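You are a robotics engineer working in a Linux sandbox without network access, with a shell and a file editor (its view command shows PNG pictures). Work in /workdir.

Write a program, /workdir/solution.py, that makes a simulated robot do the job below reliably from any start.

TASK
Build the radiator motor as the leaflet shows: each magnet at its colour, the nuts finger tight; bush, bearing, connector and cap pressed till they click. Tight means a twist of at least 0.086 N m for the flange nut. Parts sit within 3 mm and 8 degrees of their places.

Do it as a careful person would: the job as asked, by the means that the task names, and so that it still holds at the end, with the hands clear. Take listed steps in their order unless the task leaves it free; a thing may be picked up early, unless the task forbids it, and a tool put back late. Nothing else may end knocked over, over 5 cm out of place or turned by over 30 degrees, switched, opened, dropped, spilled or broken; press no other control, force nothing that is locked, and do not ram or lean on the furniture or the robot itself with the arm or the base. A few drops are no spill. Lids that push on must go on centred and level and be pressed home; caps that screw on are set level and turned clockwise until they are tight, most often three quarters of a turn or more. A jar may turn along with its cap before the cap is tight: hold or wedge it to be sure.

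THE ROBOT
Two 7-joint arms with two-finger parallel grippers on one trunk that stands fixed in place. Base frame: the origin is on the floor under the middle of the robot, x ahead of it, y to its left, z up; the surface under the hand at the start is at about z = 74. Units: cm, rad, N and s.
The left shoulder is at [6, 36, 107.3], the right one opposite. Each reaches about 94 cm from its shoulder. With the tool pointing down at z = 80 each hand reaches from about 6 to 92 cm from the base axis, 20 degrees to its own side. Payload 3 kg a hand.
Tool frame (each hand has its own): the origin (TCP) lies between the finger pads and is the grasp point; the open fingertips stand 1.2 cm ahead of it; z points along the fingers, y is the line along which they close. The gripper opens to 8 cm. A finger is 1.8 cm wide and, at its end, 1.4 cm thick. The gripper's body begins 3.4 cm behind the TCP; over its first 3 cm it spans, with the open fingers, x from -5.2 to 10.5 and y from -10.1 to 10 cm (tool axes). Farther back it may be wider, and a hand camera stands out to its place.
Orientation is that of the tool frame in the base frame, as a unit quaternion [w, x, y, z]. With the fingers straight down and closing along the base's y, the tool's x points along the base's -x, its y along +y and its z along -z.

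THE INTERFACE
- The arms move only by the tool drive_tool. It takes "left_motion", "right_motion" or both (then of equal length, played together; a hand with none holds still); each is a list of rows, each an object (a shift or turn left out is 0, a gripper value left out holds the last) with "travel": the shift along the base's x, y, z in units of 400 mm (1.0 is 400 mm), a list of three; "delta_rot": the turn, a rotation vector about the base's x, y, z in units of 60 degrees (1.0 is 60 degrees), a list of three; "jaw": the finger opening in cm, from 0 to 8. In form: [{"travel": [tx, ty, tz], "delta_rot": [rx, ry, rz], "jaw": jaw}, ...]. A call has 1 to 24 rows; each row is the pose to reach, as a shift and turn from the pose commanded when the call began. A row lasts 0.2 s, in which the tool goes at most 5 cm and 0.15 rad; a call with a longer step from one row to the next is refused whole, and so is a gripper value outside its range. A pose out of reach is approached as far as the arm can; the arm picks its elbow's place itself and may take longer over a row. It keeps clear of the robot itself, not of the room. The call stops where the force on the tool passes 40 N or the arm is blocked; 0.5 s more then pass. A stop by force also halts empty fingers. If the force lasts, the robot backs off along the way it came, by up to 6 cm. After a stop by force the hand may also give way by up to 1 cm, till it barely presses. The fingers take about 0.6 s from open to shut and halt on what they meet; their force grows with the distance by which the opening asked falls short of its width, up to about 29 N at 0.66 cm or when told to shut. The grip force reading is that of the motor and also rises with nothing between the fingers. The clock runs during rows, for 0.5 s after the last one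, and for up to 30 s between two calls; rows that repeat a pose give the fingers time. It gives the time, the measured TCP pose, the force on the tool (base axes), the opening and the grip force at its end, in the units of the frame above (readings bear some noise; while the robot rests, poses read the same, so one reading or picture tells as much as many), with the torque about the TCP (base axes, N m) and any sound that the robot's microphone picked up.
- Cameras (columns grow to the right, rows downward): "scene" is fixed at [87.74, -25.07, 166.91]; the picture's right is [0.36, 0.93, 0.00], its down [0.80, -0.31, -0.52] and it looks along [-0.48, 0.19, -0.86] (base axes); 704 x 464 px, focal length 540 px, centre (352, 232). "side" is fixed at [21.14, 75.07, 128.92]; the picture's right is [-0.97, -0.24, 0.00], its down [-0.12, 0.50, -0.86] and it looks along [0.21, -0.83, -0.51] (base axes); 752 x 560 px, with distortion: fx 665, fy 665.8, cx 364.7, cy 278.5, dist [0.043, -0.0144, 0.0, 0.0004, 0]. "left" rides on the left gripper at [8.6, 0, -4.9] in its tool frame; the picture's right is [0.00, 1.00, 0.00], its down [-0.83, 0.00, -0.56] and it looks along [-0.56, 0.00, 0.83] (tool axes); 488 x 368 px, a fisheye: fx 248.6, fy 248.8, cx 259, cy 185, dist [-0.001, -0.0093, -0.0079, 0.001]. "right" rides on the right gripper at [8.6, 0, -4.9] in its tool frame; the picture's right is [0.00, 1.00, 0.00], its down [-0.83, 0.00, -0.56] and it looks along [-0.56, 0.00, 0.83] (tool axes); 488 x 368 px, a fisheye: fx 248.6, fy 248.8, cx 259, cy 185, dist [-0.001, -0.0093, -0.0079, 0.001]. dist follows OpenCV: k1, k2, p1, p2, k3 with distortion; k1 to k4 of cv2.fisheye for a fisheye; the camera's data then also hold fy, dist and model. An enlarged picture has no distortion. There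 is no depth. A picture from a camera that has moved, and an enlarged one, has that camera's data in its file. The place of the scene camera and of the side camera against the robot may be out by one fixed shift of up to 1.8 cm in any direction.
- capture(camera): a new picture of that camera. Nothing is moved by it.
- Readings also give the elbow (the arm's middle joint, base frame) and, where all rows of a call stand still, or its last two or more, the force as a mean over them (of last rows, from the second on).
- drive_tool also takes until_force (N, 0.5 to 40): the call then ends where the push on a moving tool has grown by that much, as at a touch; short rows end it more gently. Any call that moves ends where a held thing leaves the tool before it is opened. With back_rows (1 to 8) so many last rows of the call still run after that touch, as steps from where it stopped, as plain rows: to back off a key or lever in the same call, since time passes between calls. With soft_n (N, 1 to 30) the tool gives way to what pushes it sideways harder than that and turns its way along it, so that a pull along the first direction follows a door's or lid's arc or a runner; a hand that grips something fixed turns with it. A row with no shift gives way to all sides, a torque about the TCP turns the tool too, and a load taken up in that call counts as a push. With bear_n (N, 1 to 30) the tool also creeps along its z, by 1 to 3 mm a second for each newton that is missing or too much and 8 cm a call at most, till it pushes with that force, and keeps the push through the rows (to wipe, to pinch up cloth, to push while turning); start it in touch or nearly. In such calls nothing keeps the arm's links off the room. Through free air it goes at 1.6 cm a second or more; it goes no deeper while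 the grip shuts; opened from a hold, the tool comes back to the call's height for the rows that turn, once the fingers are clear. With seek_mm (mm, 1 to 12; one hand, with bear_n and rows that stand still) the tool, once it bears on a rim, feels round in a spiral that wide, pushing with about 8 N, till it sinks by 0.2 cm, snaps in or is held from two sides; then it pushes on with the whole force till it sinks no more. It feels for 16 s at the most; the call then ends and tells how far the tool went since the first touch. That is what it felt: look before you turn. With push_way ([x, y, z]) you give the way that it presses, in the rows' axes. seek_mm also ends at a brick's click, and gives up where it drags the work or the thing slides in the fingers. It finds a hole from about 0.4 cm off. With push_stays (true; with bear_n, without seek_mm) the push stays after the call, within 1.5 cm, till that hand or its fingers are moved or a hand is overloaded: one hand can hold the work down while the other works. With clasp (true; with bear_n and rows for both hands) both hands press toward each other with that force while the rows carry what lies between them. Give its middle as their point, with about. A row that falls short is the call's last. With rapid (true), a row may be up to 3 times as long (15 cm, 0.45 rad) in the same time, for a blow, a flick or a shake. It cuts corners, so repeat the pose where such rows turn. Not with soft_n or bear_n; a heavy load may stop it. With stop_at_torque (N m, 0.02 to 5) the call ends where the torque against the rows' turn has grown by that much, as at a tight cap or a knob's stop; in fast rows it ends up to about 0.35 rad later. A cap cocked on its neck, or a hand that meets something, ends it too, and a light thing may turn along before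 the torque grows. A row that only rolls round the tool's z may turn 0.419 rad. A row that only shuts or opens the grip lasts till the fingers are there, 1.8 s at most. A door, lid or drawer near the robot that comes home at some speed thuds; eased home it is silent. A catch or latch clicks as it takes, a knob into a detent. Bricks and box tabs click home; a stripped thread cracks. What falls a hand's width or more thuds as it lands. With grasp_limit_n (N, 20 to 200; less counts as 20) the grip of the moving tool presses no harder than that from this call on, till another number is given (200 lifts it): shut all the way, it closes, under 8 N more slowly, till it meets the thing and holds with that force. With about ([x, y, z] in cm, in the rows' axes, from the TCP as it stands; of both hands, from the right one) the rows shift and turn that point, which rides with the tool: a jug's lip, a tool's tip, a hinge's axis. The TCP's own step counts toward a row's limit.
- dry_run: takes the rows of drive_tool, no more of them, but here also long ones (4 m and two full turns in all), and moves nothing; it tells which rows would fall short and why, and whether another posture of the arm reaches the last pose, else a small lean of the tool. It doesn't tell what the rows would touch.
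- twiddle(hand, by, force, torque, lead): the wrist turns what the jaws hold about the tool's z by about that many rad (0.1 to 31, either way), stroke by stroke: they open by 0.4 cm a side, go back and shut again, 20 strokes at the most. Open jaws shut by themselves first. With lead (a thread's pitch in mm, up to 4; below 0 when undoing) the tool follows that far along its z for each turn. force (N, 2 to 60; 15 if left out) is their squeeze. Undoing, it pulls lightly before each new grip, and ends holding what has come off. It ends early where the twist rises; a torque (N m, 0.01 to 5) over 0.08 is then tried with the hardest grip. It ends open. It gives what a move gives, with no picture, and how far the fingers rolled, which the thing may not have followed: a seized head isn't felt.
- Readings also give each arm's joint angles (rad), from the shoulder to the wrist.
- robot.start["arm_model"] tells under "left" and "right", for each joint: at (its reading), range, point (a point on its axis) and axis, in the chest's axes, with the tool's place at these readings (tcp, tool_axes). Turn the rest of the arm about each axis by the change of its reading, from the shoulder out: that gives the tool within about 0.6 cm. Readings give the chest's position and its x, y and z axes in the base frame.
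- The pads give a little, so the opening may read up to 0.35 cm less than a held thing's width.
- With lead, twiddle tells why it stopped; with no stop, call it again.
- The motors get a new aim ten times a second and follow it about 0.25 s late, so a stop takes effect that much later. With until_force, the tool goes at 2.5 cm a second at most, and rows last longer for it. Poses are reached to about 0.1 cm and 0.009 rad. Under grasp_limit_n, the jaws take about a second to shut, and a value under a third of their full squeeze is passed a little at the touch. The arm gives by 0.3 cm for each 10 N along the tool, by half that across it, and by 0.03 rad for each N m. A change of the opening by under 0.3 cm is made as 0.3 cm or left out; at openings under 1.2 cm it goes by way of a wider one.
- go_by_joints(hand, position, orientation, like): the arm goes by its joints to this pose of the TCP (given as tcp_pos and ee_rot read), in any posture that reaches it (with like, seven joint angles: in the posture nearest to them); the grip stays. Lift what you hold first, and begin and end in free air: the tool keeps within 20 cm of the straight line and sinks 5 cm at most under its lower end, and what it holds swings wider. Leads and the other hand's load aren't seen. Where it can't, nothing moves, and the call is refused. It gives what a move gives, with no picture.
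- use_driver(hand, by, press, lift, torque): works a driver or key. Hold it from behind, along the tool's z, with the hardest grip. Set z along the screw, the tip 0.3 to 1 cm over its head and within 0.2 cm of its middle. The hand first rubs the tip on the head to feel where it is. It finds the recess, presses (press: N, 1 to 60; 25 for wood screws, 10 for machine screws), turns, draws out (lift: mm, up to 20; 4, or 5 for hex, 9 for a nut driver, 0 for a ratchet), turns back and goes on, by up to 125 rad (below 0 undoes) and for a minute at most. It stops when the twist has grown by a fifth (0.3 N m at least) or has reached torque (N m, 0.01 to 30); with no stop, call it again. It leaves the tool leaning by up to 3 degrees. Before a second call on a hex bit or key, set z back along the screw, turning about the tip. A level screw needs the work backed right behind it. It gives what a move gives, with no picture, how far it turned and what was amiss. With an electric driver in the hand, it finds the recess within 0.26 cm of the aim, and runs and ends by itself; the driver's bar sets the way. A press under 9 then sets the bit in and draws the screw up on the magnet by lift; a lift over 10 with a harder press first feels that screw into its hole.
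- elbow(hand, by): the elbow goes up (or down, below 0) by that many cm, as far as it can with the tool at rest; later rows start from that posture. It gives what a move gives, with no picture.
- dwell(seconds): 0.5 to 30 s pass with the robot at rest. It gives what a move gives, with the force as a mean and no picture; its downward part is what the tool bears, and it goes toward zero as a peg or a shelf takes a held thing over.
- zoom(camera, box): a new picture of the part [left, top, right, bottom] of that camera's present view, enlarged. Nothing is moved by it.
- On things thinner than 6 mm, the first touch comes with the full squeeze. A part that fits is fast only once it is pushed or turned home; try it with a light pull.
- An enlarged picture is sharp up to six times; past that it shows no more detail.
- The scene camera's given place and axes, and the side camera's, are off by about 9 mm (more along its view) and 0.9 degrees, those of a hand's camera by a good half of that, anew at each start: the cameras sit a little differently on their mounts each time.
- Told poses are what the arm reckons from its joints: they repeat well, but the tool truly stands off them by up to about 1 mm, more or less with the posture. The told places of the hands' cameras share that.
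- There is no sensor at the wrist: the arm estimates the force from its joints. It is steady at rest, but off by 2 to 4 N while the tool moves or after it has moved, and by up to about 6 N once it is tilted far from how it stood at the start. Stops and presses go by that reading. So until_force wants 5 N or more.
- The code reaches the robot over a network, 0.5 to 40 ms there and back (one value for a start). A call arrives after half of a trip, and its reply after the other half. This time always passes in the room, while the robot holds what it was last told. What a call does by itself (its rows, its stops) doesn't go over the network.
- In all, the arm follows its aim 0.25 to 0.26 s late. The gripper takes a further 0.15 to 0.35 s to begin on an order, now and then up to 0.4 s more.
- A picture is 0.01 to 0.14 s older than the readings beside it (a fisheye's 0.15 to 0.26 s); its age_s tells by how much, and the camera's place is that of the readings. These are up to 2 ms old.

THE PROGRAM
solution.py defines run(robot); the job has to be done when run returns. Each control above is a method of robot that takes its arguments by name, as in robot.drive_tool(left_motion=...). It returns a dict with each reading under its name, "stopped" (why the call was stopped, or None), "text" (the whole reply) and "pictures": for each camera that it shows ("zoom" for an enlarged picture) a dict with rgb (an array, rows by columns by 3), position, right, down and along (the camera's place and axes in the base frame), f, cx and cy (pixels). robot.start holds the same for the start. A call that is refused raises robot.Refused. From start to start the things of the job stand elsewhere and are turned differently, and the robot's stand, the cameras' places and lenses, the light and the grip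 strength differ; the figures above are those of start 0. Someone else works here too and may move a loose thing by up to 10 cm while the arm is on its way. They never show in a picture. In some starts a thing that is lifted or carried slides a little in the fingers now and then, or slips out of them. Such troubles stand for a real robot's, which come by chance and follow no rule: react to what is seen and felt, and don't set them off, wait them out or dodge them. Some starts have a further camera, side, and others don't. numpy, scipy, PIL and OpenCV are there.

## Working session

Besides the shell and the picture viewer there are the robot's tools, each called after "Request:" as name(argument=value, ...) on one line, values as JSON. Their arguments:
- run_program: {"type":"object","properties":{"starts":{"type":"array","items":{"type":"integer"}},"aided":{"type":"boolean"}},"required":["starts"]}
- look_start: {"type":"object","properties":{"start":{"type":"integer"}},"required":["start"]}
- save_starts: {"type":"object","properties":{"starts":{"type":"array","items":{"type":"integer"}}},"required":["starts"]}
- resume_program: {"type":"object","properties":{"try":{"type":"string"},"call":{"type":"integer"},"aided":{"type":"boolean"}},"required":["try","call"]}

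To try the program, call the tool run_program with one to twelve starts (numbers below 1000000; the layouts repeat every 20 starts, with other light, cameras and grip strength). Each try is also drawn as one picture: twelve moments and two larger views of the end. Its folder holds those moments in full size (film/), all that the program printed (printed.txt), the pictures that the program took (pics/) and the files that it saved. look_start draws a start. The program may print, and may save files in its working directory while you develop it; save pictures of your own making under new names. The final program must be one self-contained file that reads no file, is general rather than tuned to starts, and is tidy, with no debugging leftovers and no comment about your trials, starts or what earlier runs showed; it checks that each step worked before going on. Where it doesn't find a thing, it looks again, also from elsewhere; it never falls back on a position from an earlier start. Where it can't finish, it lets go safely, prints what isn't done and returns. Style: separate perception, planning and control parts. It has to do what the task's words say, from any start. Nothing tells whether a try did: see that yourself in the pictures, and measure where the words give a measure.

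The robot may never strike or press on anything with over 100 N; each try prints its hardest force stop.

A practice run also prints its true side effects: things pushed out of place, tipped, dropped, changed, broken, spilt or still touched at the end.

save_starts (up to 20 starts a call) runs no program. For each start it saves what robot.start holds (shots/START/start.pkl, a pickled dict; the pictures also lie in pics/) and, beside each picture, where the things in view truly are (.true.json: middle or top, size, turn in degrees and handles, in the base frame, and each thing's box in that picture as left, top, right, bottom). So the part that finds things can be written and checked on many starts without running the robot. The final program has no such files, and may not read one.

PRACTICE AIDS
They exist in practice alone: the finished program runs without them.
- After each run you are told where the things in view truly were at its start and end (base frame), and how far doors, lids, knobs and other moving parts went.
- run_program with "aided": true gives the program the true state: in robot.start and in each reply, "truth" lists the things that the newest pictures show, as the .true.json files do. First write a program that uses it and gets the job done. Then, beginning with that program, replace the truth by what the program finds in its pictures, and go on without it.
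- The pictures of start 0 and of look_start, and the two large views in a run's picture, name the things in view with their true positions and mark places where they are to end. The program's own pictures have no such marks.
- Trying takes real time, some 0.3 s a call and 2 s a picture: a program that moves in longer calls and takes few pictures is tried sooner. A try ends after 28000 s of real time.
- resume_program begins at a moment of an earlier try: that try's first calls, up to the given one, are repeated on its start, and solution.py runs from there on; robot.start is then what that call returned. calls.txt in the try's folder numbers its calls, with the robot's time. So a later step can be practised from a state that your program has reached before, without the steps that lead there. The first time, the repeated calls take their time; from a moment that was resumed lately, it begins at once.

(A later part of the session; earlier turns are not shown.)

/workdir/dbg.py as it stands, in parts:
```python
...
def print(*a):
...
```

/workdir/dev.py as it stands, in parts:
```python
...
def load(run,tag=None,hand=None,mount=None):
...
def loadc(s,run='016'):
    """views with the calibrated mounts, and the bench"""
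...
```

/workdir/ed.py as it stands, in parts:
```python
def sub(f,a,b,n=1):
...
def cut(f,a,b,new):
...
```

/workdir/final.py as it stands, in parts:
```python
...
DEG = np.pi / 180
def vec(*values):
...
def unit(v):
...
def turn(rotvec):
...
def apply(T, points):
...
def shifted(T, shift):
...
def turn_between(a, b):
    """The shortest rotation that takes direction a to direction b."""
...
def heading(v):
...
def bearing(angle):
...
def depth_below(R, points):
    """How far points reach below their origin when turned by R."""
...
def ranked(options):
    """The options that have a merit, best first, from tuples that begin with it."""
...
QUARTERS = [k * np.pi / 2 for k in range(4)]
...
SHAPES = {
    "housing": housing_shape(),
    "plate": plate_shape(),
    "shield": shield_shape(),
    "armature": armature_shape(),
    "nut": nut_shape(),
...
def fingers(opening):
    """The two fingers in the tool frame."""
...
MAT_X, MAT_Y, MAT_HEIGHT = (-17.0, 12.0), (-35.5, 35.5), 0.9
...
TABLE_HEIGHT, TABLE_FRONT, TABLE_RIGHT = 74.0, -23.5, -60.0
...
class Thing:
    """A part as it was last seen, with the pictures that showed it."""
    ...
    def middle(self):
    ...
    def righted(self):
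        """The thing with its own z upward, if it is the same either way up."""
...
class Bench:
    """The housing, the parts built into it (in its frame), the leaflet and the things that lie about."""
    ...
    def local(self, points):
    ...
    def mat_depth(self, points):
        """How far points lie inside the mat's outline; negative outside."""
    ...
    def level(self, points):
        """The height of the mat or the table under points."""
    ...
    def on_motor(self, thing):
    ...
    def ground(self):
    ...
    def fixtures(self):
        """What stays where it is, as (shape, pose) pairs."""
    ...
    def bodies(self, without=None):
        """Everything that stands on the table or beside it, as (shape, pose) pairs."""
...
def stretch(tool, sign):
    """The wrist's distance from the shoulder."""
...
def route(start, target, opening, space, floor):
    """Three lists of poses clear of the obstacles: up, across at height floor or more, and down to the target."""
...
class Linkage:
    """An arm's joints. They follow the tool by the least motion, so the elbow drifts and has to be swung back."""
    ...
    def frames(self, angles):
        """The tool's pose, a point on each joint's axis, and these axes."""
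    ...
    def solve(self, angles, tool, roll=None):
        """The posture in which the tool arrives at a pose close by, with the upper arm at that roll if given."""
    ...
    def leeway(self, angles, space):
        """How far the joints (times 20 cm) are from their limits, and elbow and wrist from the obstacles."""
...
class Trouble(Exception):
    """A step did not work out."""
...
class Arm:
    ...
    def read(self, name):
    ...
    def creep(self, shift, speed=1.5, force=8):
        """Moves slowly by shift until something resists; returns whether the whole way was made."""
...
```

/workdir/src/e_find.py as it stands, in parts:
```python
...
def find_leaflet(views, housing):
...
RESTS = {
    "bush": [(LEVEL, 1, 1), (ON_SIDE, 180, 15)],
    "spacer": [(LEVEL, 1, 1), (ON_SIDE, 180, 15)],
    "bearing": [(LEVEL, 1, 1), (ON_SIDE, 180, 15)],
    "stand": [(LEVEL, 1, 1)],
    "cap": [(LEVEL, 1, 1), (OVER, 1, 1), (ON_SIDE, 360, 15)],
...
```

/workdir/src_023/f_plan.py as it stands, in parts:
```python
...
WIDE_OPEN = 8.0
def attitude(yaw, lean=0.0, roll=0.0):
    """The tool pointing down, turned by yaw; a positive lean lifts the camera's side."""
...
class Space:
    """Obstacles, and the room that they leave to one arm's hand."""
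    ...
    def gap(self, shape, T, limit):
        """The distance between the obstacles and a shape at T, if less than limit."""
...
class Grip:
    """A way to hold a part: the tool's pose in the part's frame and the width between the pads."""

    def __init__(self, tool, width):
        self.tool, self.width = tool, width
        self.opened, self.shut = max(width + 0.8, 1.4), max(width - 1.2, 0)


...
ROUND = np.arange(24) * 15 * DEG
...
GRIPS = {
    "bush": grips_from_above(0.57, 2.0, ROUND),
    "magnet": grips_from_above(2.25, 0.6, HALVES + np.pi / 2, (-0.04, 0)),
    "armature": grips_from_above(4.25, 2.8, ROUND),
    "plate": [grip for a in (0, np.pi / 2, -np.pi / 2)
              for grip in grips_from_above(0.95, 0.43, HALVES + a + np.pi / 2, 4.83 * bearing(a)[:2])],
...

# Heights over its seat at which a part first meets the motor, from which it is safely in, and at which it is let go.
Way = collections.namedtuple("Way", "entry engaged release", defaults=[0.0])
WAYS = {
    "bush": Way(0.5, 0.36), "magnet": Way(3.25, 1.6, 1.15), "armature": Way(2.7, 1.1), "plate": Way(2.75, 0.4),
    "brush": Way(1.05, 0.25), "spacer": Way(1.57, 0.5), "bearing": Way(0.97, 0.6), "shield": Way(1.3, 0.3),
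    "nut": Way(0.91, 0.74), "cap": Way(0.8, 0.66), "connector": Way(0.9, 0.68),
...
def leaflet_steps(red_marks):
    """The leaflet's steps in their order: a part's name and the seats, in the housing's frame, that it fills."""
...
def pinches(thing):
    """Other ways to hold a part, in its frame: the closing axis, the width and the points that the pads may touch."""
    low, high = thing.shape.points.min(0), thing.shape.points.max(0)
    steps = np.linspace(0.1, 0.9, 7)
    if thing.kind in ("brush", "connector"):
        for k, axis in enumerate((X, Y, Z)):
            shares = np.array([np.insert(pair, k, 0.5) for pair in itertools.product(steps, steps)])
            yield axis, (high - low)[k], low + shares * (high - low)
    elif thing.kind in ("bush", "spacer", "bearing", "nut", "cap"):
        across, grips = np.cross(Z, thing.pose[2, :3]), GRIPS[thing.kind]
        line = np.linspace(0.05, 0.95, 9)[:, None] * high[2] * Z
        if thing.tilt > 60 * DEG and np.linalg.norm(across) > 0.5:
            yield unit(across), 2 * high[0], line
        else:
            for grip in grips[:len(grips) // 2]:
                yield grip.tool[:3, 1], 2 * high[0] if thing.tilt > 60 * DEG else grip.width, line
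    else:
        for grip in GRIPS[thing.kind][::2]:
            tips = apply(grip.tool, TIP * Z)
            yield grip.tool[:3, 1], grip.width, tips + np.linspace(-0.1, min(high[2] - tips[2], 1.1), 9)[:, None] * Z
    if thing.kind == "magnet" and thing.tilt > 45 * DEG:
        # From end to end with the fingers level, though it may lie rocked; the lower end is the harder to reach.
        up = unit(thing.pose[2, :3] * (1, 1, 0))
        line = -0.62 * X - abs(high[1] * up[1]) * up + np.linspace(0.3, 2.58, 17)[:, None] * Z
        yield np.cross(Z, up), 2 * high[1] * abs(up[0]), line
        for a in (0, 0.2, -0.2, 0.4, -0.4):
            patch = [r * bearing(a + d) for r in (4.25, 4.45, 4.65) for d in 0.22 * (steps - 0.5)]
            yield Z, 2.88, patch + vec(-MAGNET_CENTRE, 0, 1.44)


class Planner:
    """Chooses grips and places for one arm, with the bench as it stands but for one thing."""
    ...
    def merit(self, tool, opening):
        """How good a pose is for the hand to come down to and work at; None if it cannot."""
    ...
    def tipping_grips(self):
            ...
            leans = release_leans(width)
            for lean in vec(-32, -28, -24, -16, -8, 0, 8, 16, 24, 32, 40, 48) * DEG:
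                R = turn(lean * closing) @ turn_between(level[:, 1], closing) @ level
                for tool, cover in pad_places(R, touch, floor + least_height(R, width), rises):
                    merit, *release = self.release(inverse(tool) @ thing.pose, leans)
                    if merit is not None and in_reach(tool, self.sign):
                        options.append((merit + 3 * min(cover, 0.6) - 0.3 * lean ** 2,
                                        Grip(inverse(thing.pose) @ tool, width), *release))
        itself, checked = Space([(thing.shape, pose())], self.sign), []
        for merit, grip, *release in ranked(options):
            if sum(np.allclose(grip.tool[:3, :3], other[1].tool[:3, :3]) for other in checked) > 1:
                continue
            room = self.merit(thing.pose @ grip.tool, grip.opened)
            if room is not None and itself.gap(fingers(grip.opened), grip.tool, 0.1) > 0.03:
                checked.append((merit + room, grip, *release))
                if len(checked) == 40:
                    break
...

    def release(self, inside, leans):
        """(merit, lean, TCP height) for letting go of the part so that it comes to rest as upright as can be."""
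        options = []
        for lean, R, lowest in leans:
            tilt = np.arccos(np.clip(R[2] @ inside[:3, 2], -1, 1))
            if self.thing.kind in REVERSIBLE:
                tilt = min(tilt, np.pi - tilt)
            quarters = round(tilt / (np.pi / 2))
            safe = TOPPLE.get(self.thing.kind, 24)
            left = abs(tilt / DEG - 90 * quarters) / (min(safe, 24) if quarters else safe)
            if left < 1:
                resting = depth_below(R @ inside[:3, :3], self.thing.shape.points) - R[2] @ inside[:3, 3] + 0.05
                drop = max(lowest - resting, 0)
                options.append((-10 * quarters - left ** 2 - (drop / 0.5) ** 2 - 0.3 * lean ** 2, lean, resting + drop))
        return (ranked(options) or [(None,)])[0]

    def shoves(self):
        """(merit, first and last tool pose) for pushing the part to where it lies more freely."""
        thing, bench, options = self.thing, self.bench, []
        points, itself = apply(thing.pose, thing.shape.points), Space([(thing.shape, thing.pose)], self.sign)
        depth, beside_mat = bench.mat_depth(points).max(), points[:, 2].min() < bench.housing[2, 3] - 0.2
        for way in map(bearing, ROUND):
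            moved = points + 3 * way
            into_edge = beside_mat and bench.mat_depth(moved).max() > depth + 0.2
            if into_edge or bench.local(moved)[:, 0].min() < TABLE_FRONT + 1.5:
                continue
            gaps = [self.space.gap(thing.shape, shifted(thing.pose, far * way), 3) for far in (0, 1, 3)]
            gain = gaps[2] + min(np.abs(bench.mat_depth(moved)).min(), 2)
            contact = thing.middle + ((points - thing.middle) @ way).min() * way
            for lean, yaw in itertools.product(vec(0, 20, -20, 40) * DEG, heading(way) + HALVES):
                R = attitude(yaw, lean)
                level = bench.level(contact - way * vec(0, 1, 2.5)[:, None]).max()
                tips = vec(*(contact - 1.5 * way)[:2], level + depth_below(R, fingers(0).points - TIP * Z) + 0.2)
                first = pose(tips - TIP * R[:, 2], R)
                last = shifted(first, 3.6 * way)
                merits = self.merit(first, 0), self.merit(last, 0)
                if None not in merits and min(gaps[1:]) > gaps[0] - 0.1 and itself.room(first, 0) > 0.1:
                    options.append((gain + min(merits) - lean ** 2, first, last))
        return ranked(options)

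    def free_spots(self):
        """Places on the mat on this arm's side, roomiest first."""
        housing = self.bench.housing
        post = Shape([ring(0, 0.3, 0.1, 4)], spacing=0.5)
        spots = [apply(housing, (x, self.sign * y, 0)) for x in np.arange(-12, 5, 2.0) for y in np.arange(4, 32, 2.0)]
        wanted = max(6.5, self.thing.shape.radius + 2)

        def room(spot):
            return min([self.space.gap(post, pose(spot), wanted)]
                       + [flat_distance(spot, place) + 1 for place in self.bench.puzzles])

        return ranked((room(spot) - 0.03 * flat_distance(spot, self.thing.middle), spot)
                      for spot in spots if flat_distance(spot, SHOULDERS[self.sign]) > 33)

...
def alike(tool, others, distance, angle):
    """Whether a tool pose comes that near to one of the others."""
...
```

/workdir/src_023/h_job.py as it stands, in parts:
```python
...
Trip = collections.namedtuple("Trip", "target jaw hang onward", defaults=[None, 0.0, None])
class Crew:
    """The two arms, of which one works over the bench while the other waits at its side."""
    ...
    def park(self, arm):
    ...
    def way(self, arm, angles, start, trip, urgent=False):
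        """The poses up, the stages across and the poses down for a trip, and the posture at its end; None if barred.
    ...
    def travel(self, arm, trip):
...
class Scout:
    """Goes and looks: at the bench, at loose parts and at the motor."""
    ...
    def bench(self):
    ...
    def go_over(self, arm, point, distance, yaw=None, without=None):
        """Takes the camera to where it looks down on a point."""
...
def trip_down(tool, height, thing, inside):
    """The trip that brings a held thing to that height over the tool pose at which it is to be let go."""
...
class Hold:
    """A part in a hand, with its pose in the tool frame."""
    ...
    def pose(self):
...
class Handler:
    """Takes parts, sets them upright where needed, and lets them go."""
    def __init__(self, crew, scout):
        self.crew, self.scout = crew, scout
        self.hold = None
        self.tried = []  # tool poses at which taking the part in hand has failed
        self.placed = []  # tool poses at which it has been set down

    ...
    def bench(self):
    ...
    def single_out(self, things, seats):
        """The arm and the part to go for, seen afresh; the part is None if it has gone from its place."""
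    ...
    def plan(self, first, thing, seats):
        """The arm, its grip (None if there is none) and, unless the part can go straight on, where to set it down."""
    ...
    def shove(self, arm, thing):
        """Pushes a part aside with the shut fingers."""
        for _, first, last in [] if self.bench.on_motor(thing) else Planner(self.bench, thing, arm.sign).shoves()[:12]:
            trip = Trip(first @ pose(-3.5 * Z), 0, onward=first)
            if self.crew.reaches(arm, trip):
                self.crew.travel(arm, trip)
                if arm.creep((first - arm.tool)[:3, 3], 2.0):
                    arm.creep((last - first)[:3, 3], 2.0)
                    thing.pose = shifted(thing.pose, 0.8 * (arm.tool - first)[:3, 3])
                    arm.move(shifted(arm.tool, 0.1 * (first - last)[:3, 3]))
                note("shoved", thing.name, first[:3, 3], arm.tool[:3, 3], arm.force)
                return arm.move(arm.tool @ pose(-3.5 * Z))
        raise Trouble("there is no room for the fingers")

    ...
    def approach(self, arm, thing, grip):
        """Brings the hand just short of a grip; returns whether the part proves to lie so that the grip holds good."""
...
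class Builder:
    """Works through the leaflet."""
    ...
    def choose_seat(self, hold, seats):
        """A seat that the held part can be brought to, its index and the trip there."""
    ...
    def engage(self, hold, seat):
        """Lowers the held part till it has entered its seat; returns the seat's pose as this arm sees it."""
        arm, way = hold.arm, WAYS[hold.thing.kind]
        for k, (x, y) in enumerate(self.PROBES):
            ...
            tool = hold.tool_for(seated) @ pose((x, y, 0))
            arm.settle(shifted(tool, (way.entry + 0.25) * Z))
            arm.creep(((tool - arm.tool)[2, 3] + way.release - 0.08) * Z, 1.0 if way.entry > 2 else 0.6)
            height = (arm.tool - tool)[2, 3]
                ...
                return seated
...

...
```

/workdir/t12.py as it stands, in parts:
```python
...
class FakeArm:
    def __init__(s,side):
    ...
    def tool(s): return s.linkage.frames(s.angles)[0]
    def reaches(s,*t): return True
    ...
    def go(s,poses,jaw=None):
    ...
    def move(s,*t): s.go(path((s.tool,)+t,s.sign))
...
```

```bash
cd /workdir && export OMP_NUM_THREADS=1 && python3 - <<'E'
from ed import *
f='f_plan.py'
cut(f,'''        across, grips = np.cross(Z, thing.pose[2, :3]), GRIPS[thing.kind]''','''    else:
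        for grip in GRIPS[thing.kind][::2]:''','''        across, tipped = np.cross(Z, thing.pose[2, :3]), thing.tilt > 60 * DEG
        line = np.linspace(0.05, 0.95, 9)[:, None] * high[2] * Z
        for axis in [unit(across)] if tipped and np.linalg.norm(across) > 0.5 else map(bearing, ROUND[:12]):
            yield axis, 2 * high[0] if tipped else GRIPS[thing.kind][0].width, line
''')
cut(f,'''        itself, checked = Space(''','''    def release(self''','''        checked = []
        for merit, grip, *release in ranked(options):
            if sum(np.allclose(grip.tool[:3, :3], other[1].tool[:3, :3]) for other in checked) > 1:
                continue
            grip = self.straddling(grip)
            room = grip and self.merit(thing.pose @ grip.tool, grip.opened)
            if room is not None:
                checked.append((merit + room, grip, *release))
                if len(checked) == 40:
                    break
        return ranked(checked)

    def straddling(self, grip):
        """The grip with the fingers open so wide that they pass the part itself on their way in; None if they can't."""
        itself = Space([(self.thing.shape, pose())], self.sign)
        for play in (0.8, 1.8, 2.8):
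            wide = Grip(grip.tool, grip.width, play)
            if all(itself.gap(fingers(wide.opened), grip.tool @ pose(-back * Z), 0.2) > least
                   for back, least in ((0, 0.03), (0.8, 0.1), (1.6, 0.1), (2.4, 0.1))):
                return wide if wide.opened <= WIDE_OPEN else None
        return None

''')
sub(f,'''    def __init__(self, tool, width):
        self.tool, self.width = tool, width
        self.opened, self.shut = max(width + 0.8, 1.4), max(width - 1.2, 0)''','''    def __init__(self, tool, width, play=0.8):
        self.tool, self.width = tool, width
        self.opened, self.shut = max(width + play, 1.4), max(width - 1.2, 0)''')
cut(f,'''            contact = thing.middle + ((points''','''    def free_spots''','''            contact = thing.middle + ((points - thing.middle) @ way).min() * way
            for lean, yaw in itertools.product(vec(0, 20, -20, 40) * DEG, heading(way) + np.array(QUARTERS)):
                R = attitude(yaw, lean)
                finger = fingers(0).points @ R.T
                bottom = finger[:, 2].min()
                front = (finger[finger[:, 2] < bottom + 1] @ way).max()
                first = pose((*(contact - (front + 0.6) * way)[:2], points[:, 2].min() + 0.2 - bottom), R)
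                if self.merit(first, 0) is None and beside_mat and np.ptp(points[:, 2]) > MAT_HEIGHT + 0.5:
                    first = shifted(first, MAT_HEIGHT * Z)
                last = shifted(first, 3.6 * way)
                merits = self.merit(first, 0), self.merit(last, 0)
                if None not in merits and min(gaps[1:]) > gaps[0] - 0.1 and itself.room(first, 0) > 0.1:
                    options.append((gain + min(merits) - lean ** 2, first, last))
        return ranked(options)

''')
sub(f,'''# Heights over its seat at which a part first meets the motor, from which it is safely in, and at which it is let go.
Way = collections.namedtuple("Way", "entry engaged release", defaults=[0.0])''','''# Heights over its seat at which a part first meets the motor, from which it is safely in, and at which it is let go;
# and the height down to which it keeps a little further from the motor's axis, to pass the commutator.
Way = collections.namedtuple("Way", "entry engaged release aside", defaults=[0.0, None])''')
sub(f,'''    "brush": Way(1.05, 0.25), "spacer": Way(1.57, 0.5), "bearing": Way(0.97, 0.6), "shield": Way(1.3, 0.3),''',
'''    "brush": Way(1.2, 0.25, 0, 0.85), "spacer": Way(1.57, 0.5), "bearing": Way(0.97, 0.6), "shield": Way(1.3, 0.3),''')
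h='h_job.py'
sub(h,'''            arm.settle(shifted(tool, (way.entry + 0.25) * Z))
''','''            if way.aside:
                outward = 0.3 * bearing(heading((seated - self.bench.housing)[:3, 3]))
                arm.settle(shifted(tool, outward + (way.entry + 0.25) * Z), 0.1, 2)
                arm.creep((way.aside - (arm.tool - tool)[2, 3]) * Z, 0.8)
            arm.settle(shifted(tool, (way.entry + 0.25 if way.aside is None else (arm.tool - tool)[2, 3]) * Z))
''')
sub(h,'''        for _, first, last in [] if self.bench.on_motor(thing) else Planner(self.bench, thing, arm.sign).shoves()[:12]:
            trip = Trip(first @ pose(-3.5 * Z), 0, onward=first)
            if self.crew.reaches(arm, trip):
''','''        shoves = [] if self.bench.on_motor(thing) else Planner(self.bench, thing, arm.sign).shoves()
        for _, first, last in [shove for shove in shoves if not alike(shove[1], self.tried, 1, 14 * DEG)][:24]:
            trip = Trip(first @ pose(-3.5 * Z), 0, onward=first)
            if self.crew.reaches(arm, trip):
                self.tried.append(first)
''')
sub(h,'# tool poses at which taking the part in hand has failed','# tool poses from which the part has been shoved or could not be taken')
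E
cat > t30.py <<'E'
# random placements round the mat's edges and near the robot: can the planner get each part to a seat?
exec(open('t12.py').read().split('for s in map(int')[0])
def note(*a): pass
seed=int(sys.argv[1]); N=int(sys.argv[2]); only=sys.argv[3:] 
start=pickle.load(open('shots/10/start.pkl','rb'))
benches={}
for s in (20,22,23,28):
    V,H=loadc(s); benches[s]=(H,find_leaflet([V[0],V[5]],H).pose)
def settle(name,R,xy,b):
    sh=SHAPES[name.split()[-1]]; T=pose((*xy,0),R); P=apply(T,sh.points); d=b.mat_depth(P)
    if d.max()>-0.05 and b.mat_depth(apply(T,sh.middle))<0.3: return None
    return Thing(name,shifted(T,(b.level(apply(T,sh.middle))-P[:,2].min())*Z)).righted()
for n in range(seed,seed+N):
    if only and only[0].isdigit() and str(n) not in only: continue
    rng=np.random.default_rng(n); H,LF=benches[rng.choice(list(benches))]; b=Bench(H,LF)
    steps=leaflet_steps(QUARTERS[1::2]); k=rng.choice([0,1,1,3,4,5,5,5,6,7,8,9,9,9,10,11,11]); name,seats=steps[k]
    if only and not only[0].isdigit() and name.split()[-1] not in only: continue
    for nm,ss in steps[:k]: b.built+=[Thing(nm,s) for s in ss]
    kind=name.split()[-1]; sh=SHAPES[kind]; rests=RESTS[kind]
    while True:
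        R=turn(rng.uniform(0,7)*Z)@rests[0 if rng.random()<0.5 or kind=='armature' else rng.integers(len(rests))][0]
        side=1 if kind in('magnet','plate','shield') else -1
        xy=apply(H,(rng.uniform(-22,-15) if rng.random()<.6 else rng.uniform(-22,24),side*rng.uniform(-8,46),0))[:2]
        t=settle(name,R,xy,b)
        if t is None or b.local(apply(t.pose,sh.points))[:,0].min()<TABLE_FRONT: continue
        if Space(b.fixtures(),1).gap(sh,t.pose,2.5)>=2.5 and not (b.local(t.middle)[0]>12 and abs(b.local(t.middle)[1])<23): break
    b.loose=[t]; first=t
    crew=Crew.__new__(Crew); crew.arms=[FakeArm('left'),FakeArm('right')]; crew.bench=crew.busy=None
    for a in crew.arms: crew.park(a)
    crew.bench=b; scout=Scout(crew); hd=Handler(crew,scout); B=Builder.__new__(Builder); B.crew=crew
    scout.inspect=lambda arm,thing,yaw: (scout.go_over(arm,thing.middle,20,yaw,thing),thing)[1]
    scout.confirm=lambda arm,thing: True
    log=[]; t0=time.time()
    try:
        for k in range(8):
            arm,t=hd.single_out(b.loose,seats)
            arm,g,sd=hd.plan(arm,t,seats)
            if g is None:
                arm.creep=lambda shift,*a,arm=arm: (arm.move(shifted(arm.tool,shift)),True)[1]; arm.force=0
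                hd.shove(arm,t); log.append('shove'); continue
            hd.approach(arm,t,g); arm.move(t.pose@g.tool); arm.opening=g.width
            hold=Hold(arm,t,g); b.loose.remove(t)
            if sd is None: break
            crew.travel(arm,trip_down(sd,1.5,t,hold.inside)); arm.move(sd); hd.placed.append(sd); log.append('move' if g.opened<max(g.width+.9,1.5) else 'wide')
            T=hold.pose; axis=np.abs(T[2,:3]).argmax(); R=turn_between(T[:3,axis]*np.sign(T[2,axis]),Z)@T[:3,:3]
            b.loose.append(Thing(name,pose(vec(*T[:2,3],H[2,3]+depth_below(R,t.shape.points)),R)).righted()); arm.move(arm.tool@pose(-3.5*Z))
        else: raise Trouble('endless')
        seat,i,_t=B.choose_seat(hold,seats); crew.travel(hold.arm,_t); res='ok'
    except Trouble as e: res=f'TROUBLE {e}'
    print(n,name,first.middle.round(1),'tilt',round(first.tilt/DEG),'depth',round(float(b.mat_depth(first.middle)),1),log,res,round(time.time()-t0),flush=True)
E
(timeout 560 python3 t30.py 0 400 > /tmp/a.txt 2>&1 & timeout 560 python3 t30.py 1000 400 > /tmp/b.txt 2>&1; wait); cat /tmp/a.txt /tmp/b.txt | wc -l;  cat /tmp/a.txt /tmp/b.txt | grep -E "TROUBLE|shove|wide|Error|File|move.*move.*move" | cut -c1-170
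```

```text
983
32 red magnet [30.2 48.  75.5] tilt 0 depth -9.3 ['wide'] ok 1
shoved brush [28.477 -8.421 75.516] [28.463 -5.236 75.513] 0
shoved brush [28.468 -5.586 75.513] [28.443 -2.402 75.504] 0
shoved brush [28.45  -2.751 75.505] [28.418  0.438 75.49 ] 0
shoved brush [28.426  0.088 75.492] [28.394  3.308 75.491] 0
shoved brush [28.401  2.952 75.491] [28.369  6.217 75.488] 0
shoved brush [28.378  5.852 75.488] [28.351  9.131 75.485] 0
shoved brush [28.359  8.764 75.485] [28.31  12.018 75.482] 0
shoved brush [28.322 11.289 75.716] [28.248 14.534 75.721] 0
67 brush [28.3 17.1 74.5] tilt 90 depth -1.8 ['shove', 'shove', 'shove', 'shove', 'shove', 'shove', 'shove', 'shove'] TROUBLE endless 19
shoved spacer [62.549  1.025 76.637] [61.675 -2.119 76.642] 0
shoved spacer [61.163 -6.613 76.641] [61.133 -3.381 76.648] 0
shoved spacer [61.14   1.387 76.646] [61.109 -1.864 76.652] 0
shoved spacer [60.41  -1.434 76.651] [61.222 -4.572 76.658] 0
shoved spacer [62.543 -9.476 76.657] [61.678 -6.354 76.664] 0
shoved spacer [60.464 -6.37  76.662] [61.268 -3.25  76.668] 0
shoved spacer [61.796 -3.866 76.667] [61.763 -0.637 76.673] 0
68 spacer [61.8  1.6 75.9] tilt 90 depth 2.4 ['shove', 'shove', 'shove', 'shove', 'shove', 'shove', 'shove', 'move'] TROUBLE endless 45
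96 nut [30.9  0.8 75.7] tilt 97 depth 0.9 ['move'] TROUBLE there is no free way for the left hand 4
shoved brush [ 29.035 -25.588  75.692] [ 28.974 -28.833  75.704] 0
103 brush [ 29.  -31.6  74.5] tilt 90 depth -1.2 ['shove', 'move'] ok 2
111 red magnet [32.2 28.5 75.5] tilt 0 depth -3.0 ['wide'] ok 1
147 connector [38.   3.1 75.5] tilt 90 depth 3.0 ['move', 'move', 'move'] ok 11
152 armature [ 29.7 -37.4  77.5] tilt 0 depth -4.9 ['wide'] ok 3
156 red magnet [26.6 36.  75.5] tilt 0 depth -3.6 ['wide'] ok 1
shoved brush [29.164 -1.284 75.749] [29.135  1.974 75.755] 0
shoved brush [29.142  1.61  75.753] [29.11   4.867 75.76 ] 0
shoved brush [29.118  4.503 75.758] [29.082  7.759 75.765] 0
shoved brush [29.091  7.396 75.53 ] [29.047 10.651 75.527] 0
shoved brush [29.058 10.289 75.761] [29.014 13.546 75.767] 0
shoved brush [29.025 13.183 75.766] [28.976 16.429 75.775] 0
shoved brush [28.988 16.068 75.773] [28.935 19.311 75.783] 0
shoved brush [28.948 18.951 75.781] [28.892 22.19  75.792] 0
161 brush [28.9 24.9 74.7] tilt 0 depth -1.2 ['shove', 'shove', 'shove', 'shove', 'shove', 'shove', 'shove', 'shove'] TROUBLE endless 18
162 red magnet [26.1 46.5 75.5] tilt 0 depth -8.0 ['wide'] ok 1
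shoved nut [ 36.202 -15.689  76.403] [ 33.379 -14.141  76.393] 0
163 nut [ 31.3 -12.9  74.8] tilt 97 depth -3.9 ['shove', 'move'] ok 6
164 red magnet [26.8 46.9 75.5] tilt 0 depth -8.4 ['wide'] ok 1
173 red magnet [27.8 29.5 75.5] tilt 0 depth -2.3 ['wide'] ok 1
187 plate [32.1 25.5 75.7] tilt 0 depth 1.8 ['wide'] ok 1
1008 red magnet [75.1 35.9 75.5] tilt 0 depth -10.9 ['wide'] ok 1
1016 armature [ 31.3 -37.1  77.5] tilt 0 depth -4.6 ['wide'] ok 2
shoved nut [34.717 -8.211 76.234] [ 33.064 -11.04   76.232] 0
1051 nut [ 32.1 -12.7  74.6] tilt 97 depth -2.9 ['shove', 'move'] ok 6
shoved nut [ 33.562 -10.277  76.403] [32.688 -7.194 76.391] 0
1055 nut [32.2 -5.5 74.8] tilt 97 depth -2.9 ['shove', 'move'] ok 5
1115 armature [ 34.9 -44.9  77.4] tilt 0 depth -7.4 ['wide'] ok 3
1130 armature [ 36.  -30.1  78.4] tilt 0 depth 2.4 ['wide'] ok 3
1137 red magnet [31.2 29.  76.4] tilt 0 depth 1.1 ['wide'] ok 1
1153 armature [ 32.5 -42.2  77.4] tilt 0 depth -4.7 ['wide'] ok 3
shoved red magnet [70.244 37.95  75.692] [71.052 41.089 75.683] 0
1158 red magnet [71.6 43.2 75.5] tilt 0 depth -12.3 ['shove'] TROUBLE there is no room for the fingers 2
1169 red magnet [26.7 25.  75.5] tilt 0 depth -3.4 ['wide'] ok 1
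shoved bearing [28.566 -8.285 76.358] [27.706 -5.218 76.345] 0
1200 bearing [27.2 -3.3 75.3] tilt 90 depth -3.0 ['shove', 'move'] ok 4
1203 red magnet [27.7 49.1 75.5] tilt 0 depth -10.5 ['wide'] ok 1
1205 nut [44.3  3.6 75.5] tilt 97 depth 9.4 ['move'] TROUBLE there is no free way for the left hand 3
1206 red magnet [32.5 26.3 75.3] tilt 0 depth -2.4 ['wide'] ok 1
shoved bearing [ 38.096 -12.137  76.234] [38.895 -9.03  76.227] 0
1213 bearing [39.5 -6.7 76.1] tilt 90 depth 4.5 ['shove', 'move'] ok 8
```

```bash
cd /workdir && export OMP_NUM_THREADS=1 && sed -i "s/except Trouble as e: res=f'TROUBLE {e}'/except Trouble as e:\n        res=f'TROUBLE {e}'\n        if only and only[0].isdigit(): import traceback; traceback.print_exc(); print([(a.angles,show(a.tool)) for a in crew.arms])/" t30.py && python3 t30.py 0 100 96 2>&1 | cut -c1-220 | tail -22; python3 t30.py 1200 10 1205 2>&1 | cut -c1-220 | tail -22
```

```text
    scout.inspect=lambda arm,thing,yaw: (scout.go_over(arm,thing.middle,20,yaw,thing),thing)[1]
                                         ~~~~~~~~~~~~~^^^^^^^^^^^^^^^^^^^^^^^^^^^^^^^
  File "ALL", line 2101, in go_over
  File "ALL", line 1957, in park
  File "ALL", line 2005, in steer
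dev.Trouble: there is no free way for the left hand
stand up 1.56 [-64.467 -28.     -0.   ] [34.783 11.147 76.834] [  0. -32.   0.]
no way left [32.912 11.192 79.758] [37.317  7.628 87.37 ] [-57.696  28.      0.   ] [ 2.13   0.719 -0.896  2.522  2.65  -0.019 -1.247]
no way left [32.912 11.192 79.758] [35.26   6.987 87.37 ] [-87.696  28.      0.   ] [ 2.13   0.719 -0.896  2.522  2.65  -0.019 -1.247]
no way left [32.912 11.192 79.758] [38.779  9.212 87.37 ] [-27.696  28.      0.   ] [ 2.13   0.719 -0.896  2.522  2.65  -0.019 -1.247]
no way left [32.912 11.192 79.758] [35.979  9.744 87.982] [-57.696  16.      0.   ] [ 2.13   0.719 -0.896  2.522  2.65  -0.019 -1.247]
no way left [32.912 11.192 79.758] [38.751  5.359 86.018] [-57.696  42.      0.   ] [ 2.13   0.719 -0.896  2.522  2.65  -0.019 -1.247]
no way left [32.912 11.192 79.758] [37.197  7.819 91.363] [-57.696  28.      0.   ] [ 2.13   0.719 -0.896  2.522  2.65  -0.019 -1.247]
no way left [32.912 11.192 79.758] [33.157  7.46  87.37 ] [-117.696   28.       0.   ] [ 2.13   0.719 -0.896  2.522  2.65  -0.019 -1.247]
no way left [32.912 11.192 79.758] [39.252 11.314 87.37 ] [ 2.304 28.     0.   ] [ 2.13   0.719 -0.896  2.522  2.65  -0.019 -1.247]
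no way left [32.912 11.192 79.758] [35.159  9.488 87.982] [-87.696  16.      0.   ] [ 2.13   0.719 -0.896  2.522  2.65  -0.019 -1.247]
no way left [32.912 11.192 79.758] [36.562 10.375 87.982] [-27.696  16.      0.   ] [ 2.13   0.719 -0.896  2.522  2.65  -0.019 -1.247]
no way left [32.912 11.192 79.758] [35.367  4.305 86.018] [-87.696  42.      0.   ] [ 2.13   0.719 -0.896  2.522  2.65  -0.019 -1.247]
no way left [32.912 11.192 79.758] [34.603 11.921 88.06 ] [-57.696   4.      0.   ] [ 2.13   0.719 -0.896  2.522  2.65  -0.019 -1.247]
no way left [32.912 11.192 79.758] [ 40.  38. 104.] [-0. -0.  0.] [ 2.13   0.719 -0.896  2.522  2.65  -0.019 -1.247]
[(array([ 2.13 ,  0.719, -0.896,  2.522,  2.65 , -0.019, -1.247]), array([ 32.91,  11.19,  79.76,  -0.01, 148.06,   0.03])), (array([ 0.013, -0.626, -0.07 ,  2.747, -0.047,  1.02 , -0.019]), array([  39.99,  -37.96,  103
96 nut [30.9  0.8 75.7] tilt 97 depth 0.9 ['move'] TROUBLE there is no free way for the left hand 4
    scout.inspect=lambda arm,thing,yaw: (scout.go_over(arm,thing.middle,20,yaw,thing),thing)[1]
                                         ~~~~~~~~~~~~~^^^^^^^^^^^^^^^^^^^^^^^^^^^^^^^
  File "ALL", line 2101, in go_over
  File "ALL", line 1957, in park
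  File "ALL", line 2005, in steer
dev.Trouble: there is no free way for the left hand
stand up 1.56 [-37.067 -28.      0.   ] [41.973  8.281 76.653] [-90. -32.   0.]
no way left [41.967 10.117 79.671] [44.357  4.541 87.189] [-55.125  28.      0.   ] [-0.159  0.64   0.361  2.308 -1.967 -0.371  0.563]
no way left [41.967 10.117 79.671] [42.331  3.808 87.189] [-85.125  28.      0.   ] [-0.159  0.64   0.361  2.308 -1.967 -0.371  0.563]
no way left [41.967 10.117 79.671] [45.746  6.189 87.189] [-25.125  28.      0.   ] [-0.159  0.64   0.361  2.308 -1.967 -0.371  0.563]
no way left [41.967 10.117 79.671] [42.926  6.594 87.801] [-55.125  16.      0.   ] [-0.159  0.64   0.361  2.308 -1.967 -0.371  0.563]
no way left [41.967 10.117 79.671] [45.892  2.339 85.837] [-55.125  42.      0.   ] [-0.159  0.64   0.361  2.308 -1.967 -0.371  0.563]
no way left [41.967 10.117 79.671] [44.228  4.726 91.182] [-55.125  28.      0.   ] [-0.159  0.64   0.361  2.308 -1.967 -0.371  0.563]
no way left [41.967 10.117 79.671] [40.209  4.187 87.189] [-115.125   28.       0.   ] [-0.159  0.64   0.361  2.308 -1.967 -0.371  0.563]
no way left [41.967 10.117 79.671] [46.125  8.31  87.189] [ 4.875 28.     0.   ] [-0.159  0.64   0.361  2.308 -1.967 -0.371  0.563]
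no way left [41.967 10.117 79.671] [42.118  6.302 87.801] [-85.125  16.      0.   ] [-0.159  0.64   0.361  2.308 -1.967 -0.371  0.563]
no way left [41.967 10.117 79.671] [43.48   7.252 87.801] [-25.125  16.      0.   ] [-0.159  0.64   0.361  2.308 -1.967 -0.371  0.563]
no way left [41.967 10.117 79.671] [42.559  1.134 85.837] [-85.125  42.      0.   ] [-0.159  0.64   0.361  2.308 -1.967 -0.371  0.563]
no way left [41.967 10.117 79.671] [41.453  8.708 87.879] [-55.125   4.      0.   ] [-0.159  0.64   0.361  2.308 -1.967 -0.371  0.563]
no way left [41.967 10.117 79.671] [ 40.  38. 104.] [-0. -0.  0.] [-0.159  0.64   0.361  2.308 -1.967 -0.371  0.563]
[(array([-0.159,  0.64 ,  0.361,  2.308, -1.967, -0.371,  0.563]), array([ 41.97,  10.12,  79.67, 109.12, 109.17, -31.34])), (array([ 0.013, -0.626, -0.07 ,  2.747, -0.047,  1.02 , -0.019]), array([  39.99,  -37.96,  103
1205 nut [44.3  3.6 75.5] tilt 97 depth 9.4 ['move'] TROUBLE there is no free way for the left hand 3
```

```bash
cd /workdir && export OMP_NUM_THREADS=1 && cat > t31.py <<'E'
from dev import *
start=pickle.load(open('shots/10/start.pkl','rb'))
L=Linkage(start['arm_model']['left'],pose(start['chest position']),1); print(L.low,L.high)
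for s,q in ((28,[2.13,0.719,-0.896,2.522,2.65,-0.019,-1.247]),(22,[-0.159,0.64,0.361,2.308,-1.967,-0.371,0.563])):
    V,H=loadc(s); b=Bench(H,find_leaflet([V[0],V[5]],H).pose); q=np.array(q)
    S=L.frames(q)[0]; T=pose((40,38,104),attitude(0))
    legs=route(S,T,2,Space(b.bodies(),1),H[2,3]+12); print('legs',legs and [len(l) for l in legs])
    room=Space(b.bodies()+b.ground(),1); print(L.leeway(q,room).round(1))
    for t in sum(legs,[])[:14]:
        q=L.solve(q,t)
        if q is None: print('none'); break
        print('  ',t[:3,3].round(1),q.round(2),np.minimum(L.leeway(q,room),9).round(1),round(stretch(t,1),1))
E
python3 t31.py
```

```text
[-2.862 -1.728 -2.862  0.105 -2.862 -0.576 -3.648] [2.862 1.728 2.862 3.037 2.862 3.124 2.077]
legs [7, 13, 0]
[13.2 18.8 37.9 10.5  2.8 10.5 46.6  4.1 30.1  1. ]
   [32.9 11.2 81. ] [ 2.15  0.68 -0.92  2.53  2.63 -0.04 -1.26] [9.  9.  9.  9.  3.2 9.  9.  3.5 9.  1. ] 23.7
   [32.9 11.2 81.7] [ 2.16  0.65 -0.94  2.54  2.62 -0.06 -1.26] [9.  9.  9.  9.  3.4 9.  9.  3.2 9.  1. ] 23.4
   [32.9 11.2 82.8] [ 2.17  0.62 -0.97  2.55  2.61 -0.09 -1.27] [9.  9.  9.  9.  3.7 9.  9.  2.6 9.  1. ] 22.9
   [33.6 10.3 83.6] [ 2.15  0.59 -0.96  2.52  2.58 -0.12 -1.28] [9.  9.  9.  9.  4.2 8.5 9.  2.7 9.  1. ] 23.7
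   [34.5  9.  84.9] [ 2.09  0.54 -0.94  2.47  2.55 -0.18 -1.3 ] [9.  9.  9.  9.  4.9 7.3 9.  3.3 9.  1. ] 24.8
   [35.6  7.6 86.2] [ 2.02  0.5  -0.89  2.41  2.52 -0.24 -1.32] [9.  9.  9.  9.  5.4 6.1 9.  4.2 9.  1. ] 26.2
   [36.2  6.8 87. ] [ 1.98  0.48 -0.86  2.38  2.51 -0.27 -1.34] [9.  9.  9.  9.  5.6 5.4 9.  4.7 9.  1. ] 27.0
   [36.2  6.8 87. ] [ 1.98  0.48 -0.86  2.38  2.51 -0.27 -1.34] [9.  9.  9.  9.  5.6 5.4 9.  4.7 9.  1. ] 27.0
   [36.8  7.7 87.7] [ 1.92  0.42 -0.84  2.39  2.49 -0.29 -1.38] [9.  9.  9.  9.  6.  5.1 9.  5.1 9.  1. ] 26.8
   [37.9  8.8 88.9] [ 1.78  0.33 -0.77  2.38  2.49 -0.33 -1.47] [9.  9.  9.  9.  6.1 4.2 9.  6.7 9.  1. ] 26.8
   [39.7 11.3 90.8] [ 1.51  0.22 -0.62  2.36  2.56 -0.4  -1.71] [9.  9.  9.  9.  4.6 3.  9.  9.  9.  1. ] 26.8
   [41.2 14.4 92.7] [ 1.27  0.14 -0.53  2.32  2.72 -0.45 -2.03] [9.  9.  9.  9.  1.4 1.9 9.  9.  9.  1. ] 26.8
   [42.2 18.1 94.5] [ 1.02  0.09 -0.43  2.3   2.86 -0.52 -2.32] [ 9.   9.   9.   9.  -1.4  0.5  9.   9.   9.   1. ] 26.8
none
legs [4, 16, 0]
[52.7 20.4 48.6 14.8 16.5  3.5 28.9 14.8 28.6  1. ]
   [42.  10.1 81.1] [-0.11  0.59  0.32  2.31 -1.99 -0.41  0.62] [9.  9.  9.  9.  9.  2.7 9.  9.  9.  1. ] 31.9
   [42.  10.1 83.3] [-0.06  0.52  0.28  2.31 -2.03 -0.46  0.71] [9.  9.  9.  9.  9.  1.6 9.  9.  9.  1. ] 31.3
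   [42.  10.1 85.7] [-0.    0.45  0.23  2.3  -2.09 -0.52  0.81] [9.  9.  9.  9.  9.  0.6 9.  9.  9.  1. ] 30.8
   [42.  10.1 87. ] [ 0.02  0.42  0.22  2.3  -2.11 -0.54  0.86] [9.  9.  9.  9.  9.  0.1 9.  9.  9.  1. ] 30.6
   [42.  10.1 87. ] [ 0.02  0.42  0.22  2.3  -2.11 -0.54  0.86] [9.  9.  9.  9.  9.  0.1 9.  9.  9.  1. ] 30.6
   [41.9 11.  87.5] [ 0.02  0.38  0.21  2.33 -2.11 -0.53  0.89] [9.  9.  9.  9.  9.  0.4 9.  9.  9.  1. ] 29.9
   [41.8 12.3 88.3] [ 0.02  0.33  0.18  2.37 -2.11 -0.51  0.95] [9.  9.  9.  9.  9.  0.7 9.  9.  9.  1. ] 28.8
   [41.7 14.4 89.6] [ 0.06  0.24  0.12  2.41 -2.17 -0.49  1.11] [9.  9.  9.  9.  9.  1.1 9.  9.  9.  1. ] 27.2
   [42.5 16.2 90.9] [ 0.13  0.19  0.05  2.39 -2.29 -0.49  1.35] [9.  9.  9.  9.  9.  1.2 9.  9.  9.  1. ] 27.0
   [43.3 18.  92.2] [ 0.21  0.14 -0.03  2.35 -2.46 -0.5   1.65] [9.  9.  9.  9.  6.7 1.  7.1 9.  9.  1. ] 27.0
   [43.7 20.1 93.5] [ 0.27  0.11 -0.09  2.32 -2.62 -0.52  1.93] [9.  9.  9.  9.  3.4 0.5 1.6 9.  9.  1. ] 27.0
   [43.9 22.2 94.8] [ 0.86  0.1  -0.71  2.31 -2.66 -0.57  2.08] [ 9.   9.   9.   9.   2.6 -0.4 -1.4  7.9  9.   1. ] 27.0
none
```

```bash
cd /workdir && python3 - <<'E'
import glob,re
import numpy as np
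np.set_printoptions(suppress=True,precision=2,linewidth=200)
for f in sorted(glob.glob('runs/02[1-3]_*/replies.txt')):
    Q=np.array([eval(m) for m in re.findall(r'_joint angles: (\[.*\])',open(f).read())])
    print(f.split('/')[1],'|j3|',np.abs(Q[:,2]).max(),'|j5|',np.abs(Q[:,4]).max(),'j6',Q[:,5].min(), 'n(|j5|>1.6)',(np.abs(Q[:,4])>1.6).sum())
E
```

```text
021_start76 |j3| 1.087 |j5| 0.956 j6 -0.175 n(|j5|>1.6) 0
021_start84 |j3| 1.133 |j5| 2.164 j6 -0.056 n(|j5|>1.6) 16
021_start85 |j3| 0.82 |j5| 1.51 j6 -0.084 n(|j5|>1.6) 0
021_start87 |j3| 0.67 |j5| 1.595 j6 0.0 n(|j5|>1.6) 0
021_start95 |j3| 0.771 |j5| 1.765 j6 0.002 n(|j5|>1.6) 11
021_start98 |j3| 1.086 |j5| 0.965 j6 -0.052 n(|j5|>1.6) 0
022_start100 |j3| 0.75 |j5| 2.395 j6 -0.04 n(|j5|>1.6) 32
022_start101 |j3| 1.059 |j5| 1.518 j6 0.0 n(|j5|>1.6) 0
022_start102 |j3| 1.016 |j5| 0.817 j6 0.012 n(|j5|>1.6) 0
022_start106 |j3| 0.981 |j5| 1.566 j6 -0.393 n(|j5|>1.6) 0
022_start76 |j3| 1.422 |j5| 1.682 j6 -0.176 n(|j5|>1.6) 3
022_start87 |j3| 0.716 |j5| 1.911 j6 -0.014 n(|j5|>1.6) 19
023_start102 |j3| 0.63 |j5| 1.752 j6 -0.08 n(|j5|>1.6) 8
023_start103 |j3| 0.984 |j5| 2.087 j6 -0.052 n(|j5|>1.6) 20
023_start108 |j3| 0.848 |j5| 2.166 j6 -0.065 n(|j5|>1.6) 9
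023_start109 |j3| 0.949 |j5| 1.093 j6 -0.056 n(|j5|>1.6) 0
023_start121 |j3| 0.812 |j5| 1.871 j6 -0.012 n(|j5|>1.6) 4
023_start125 |j3| 0.796 |j5| 1.445 j6 -0.089 n(|j5|>1.6) 0
```

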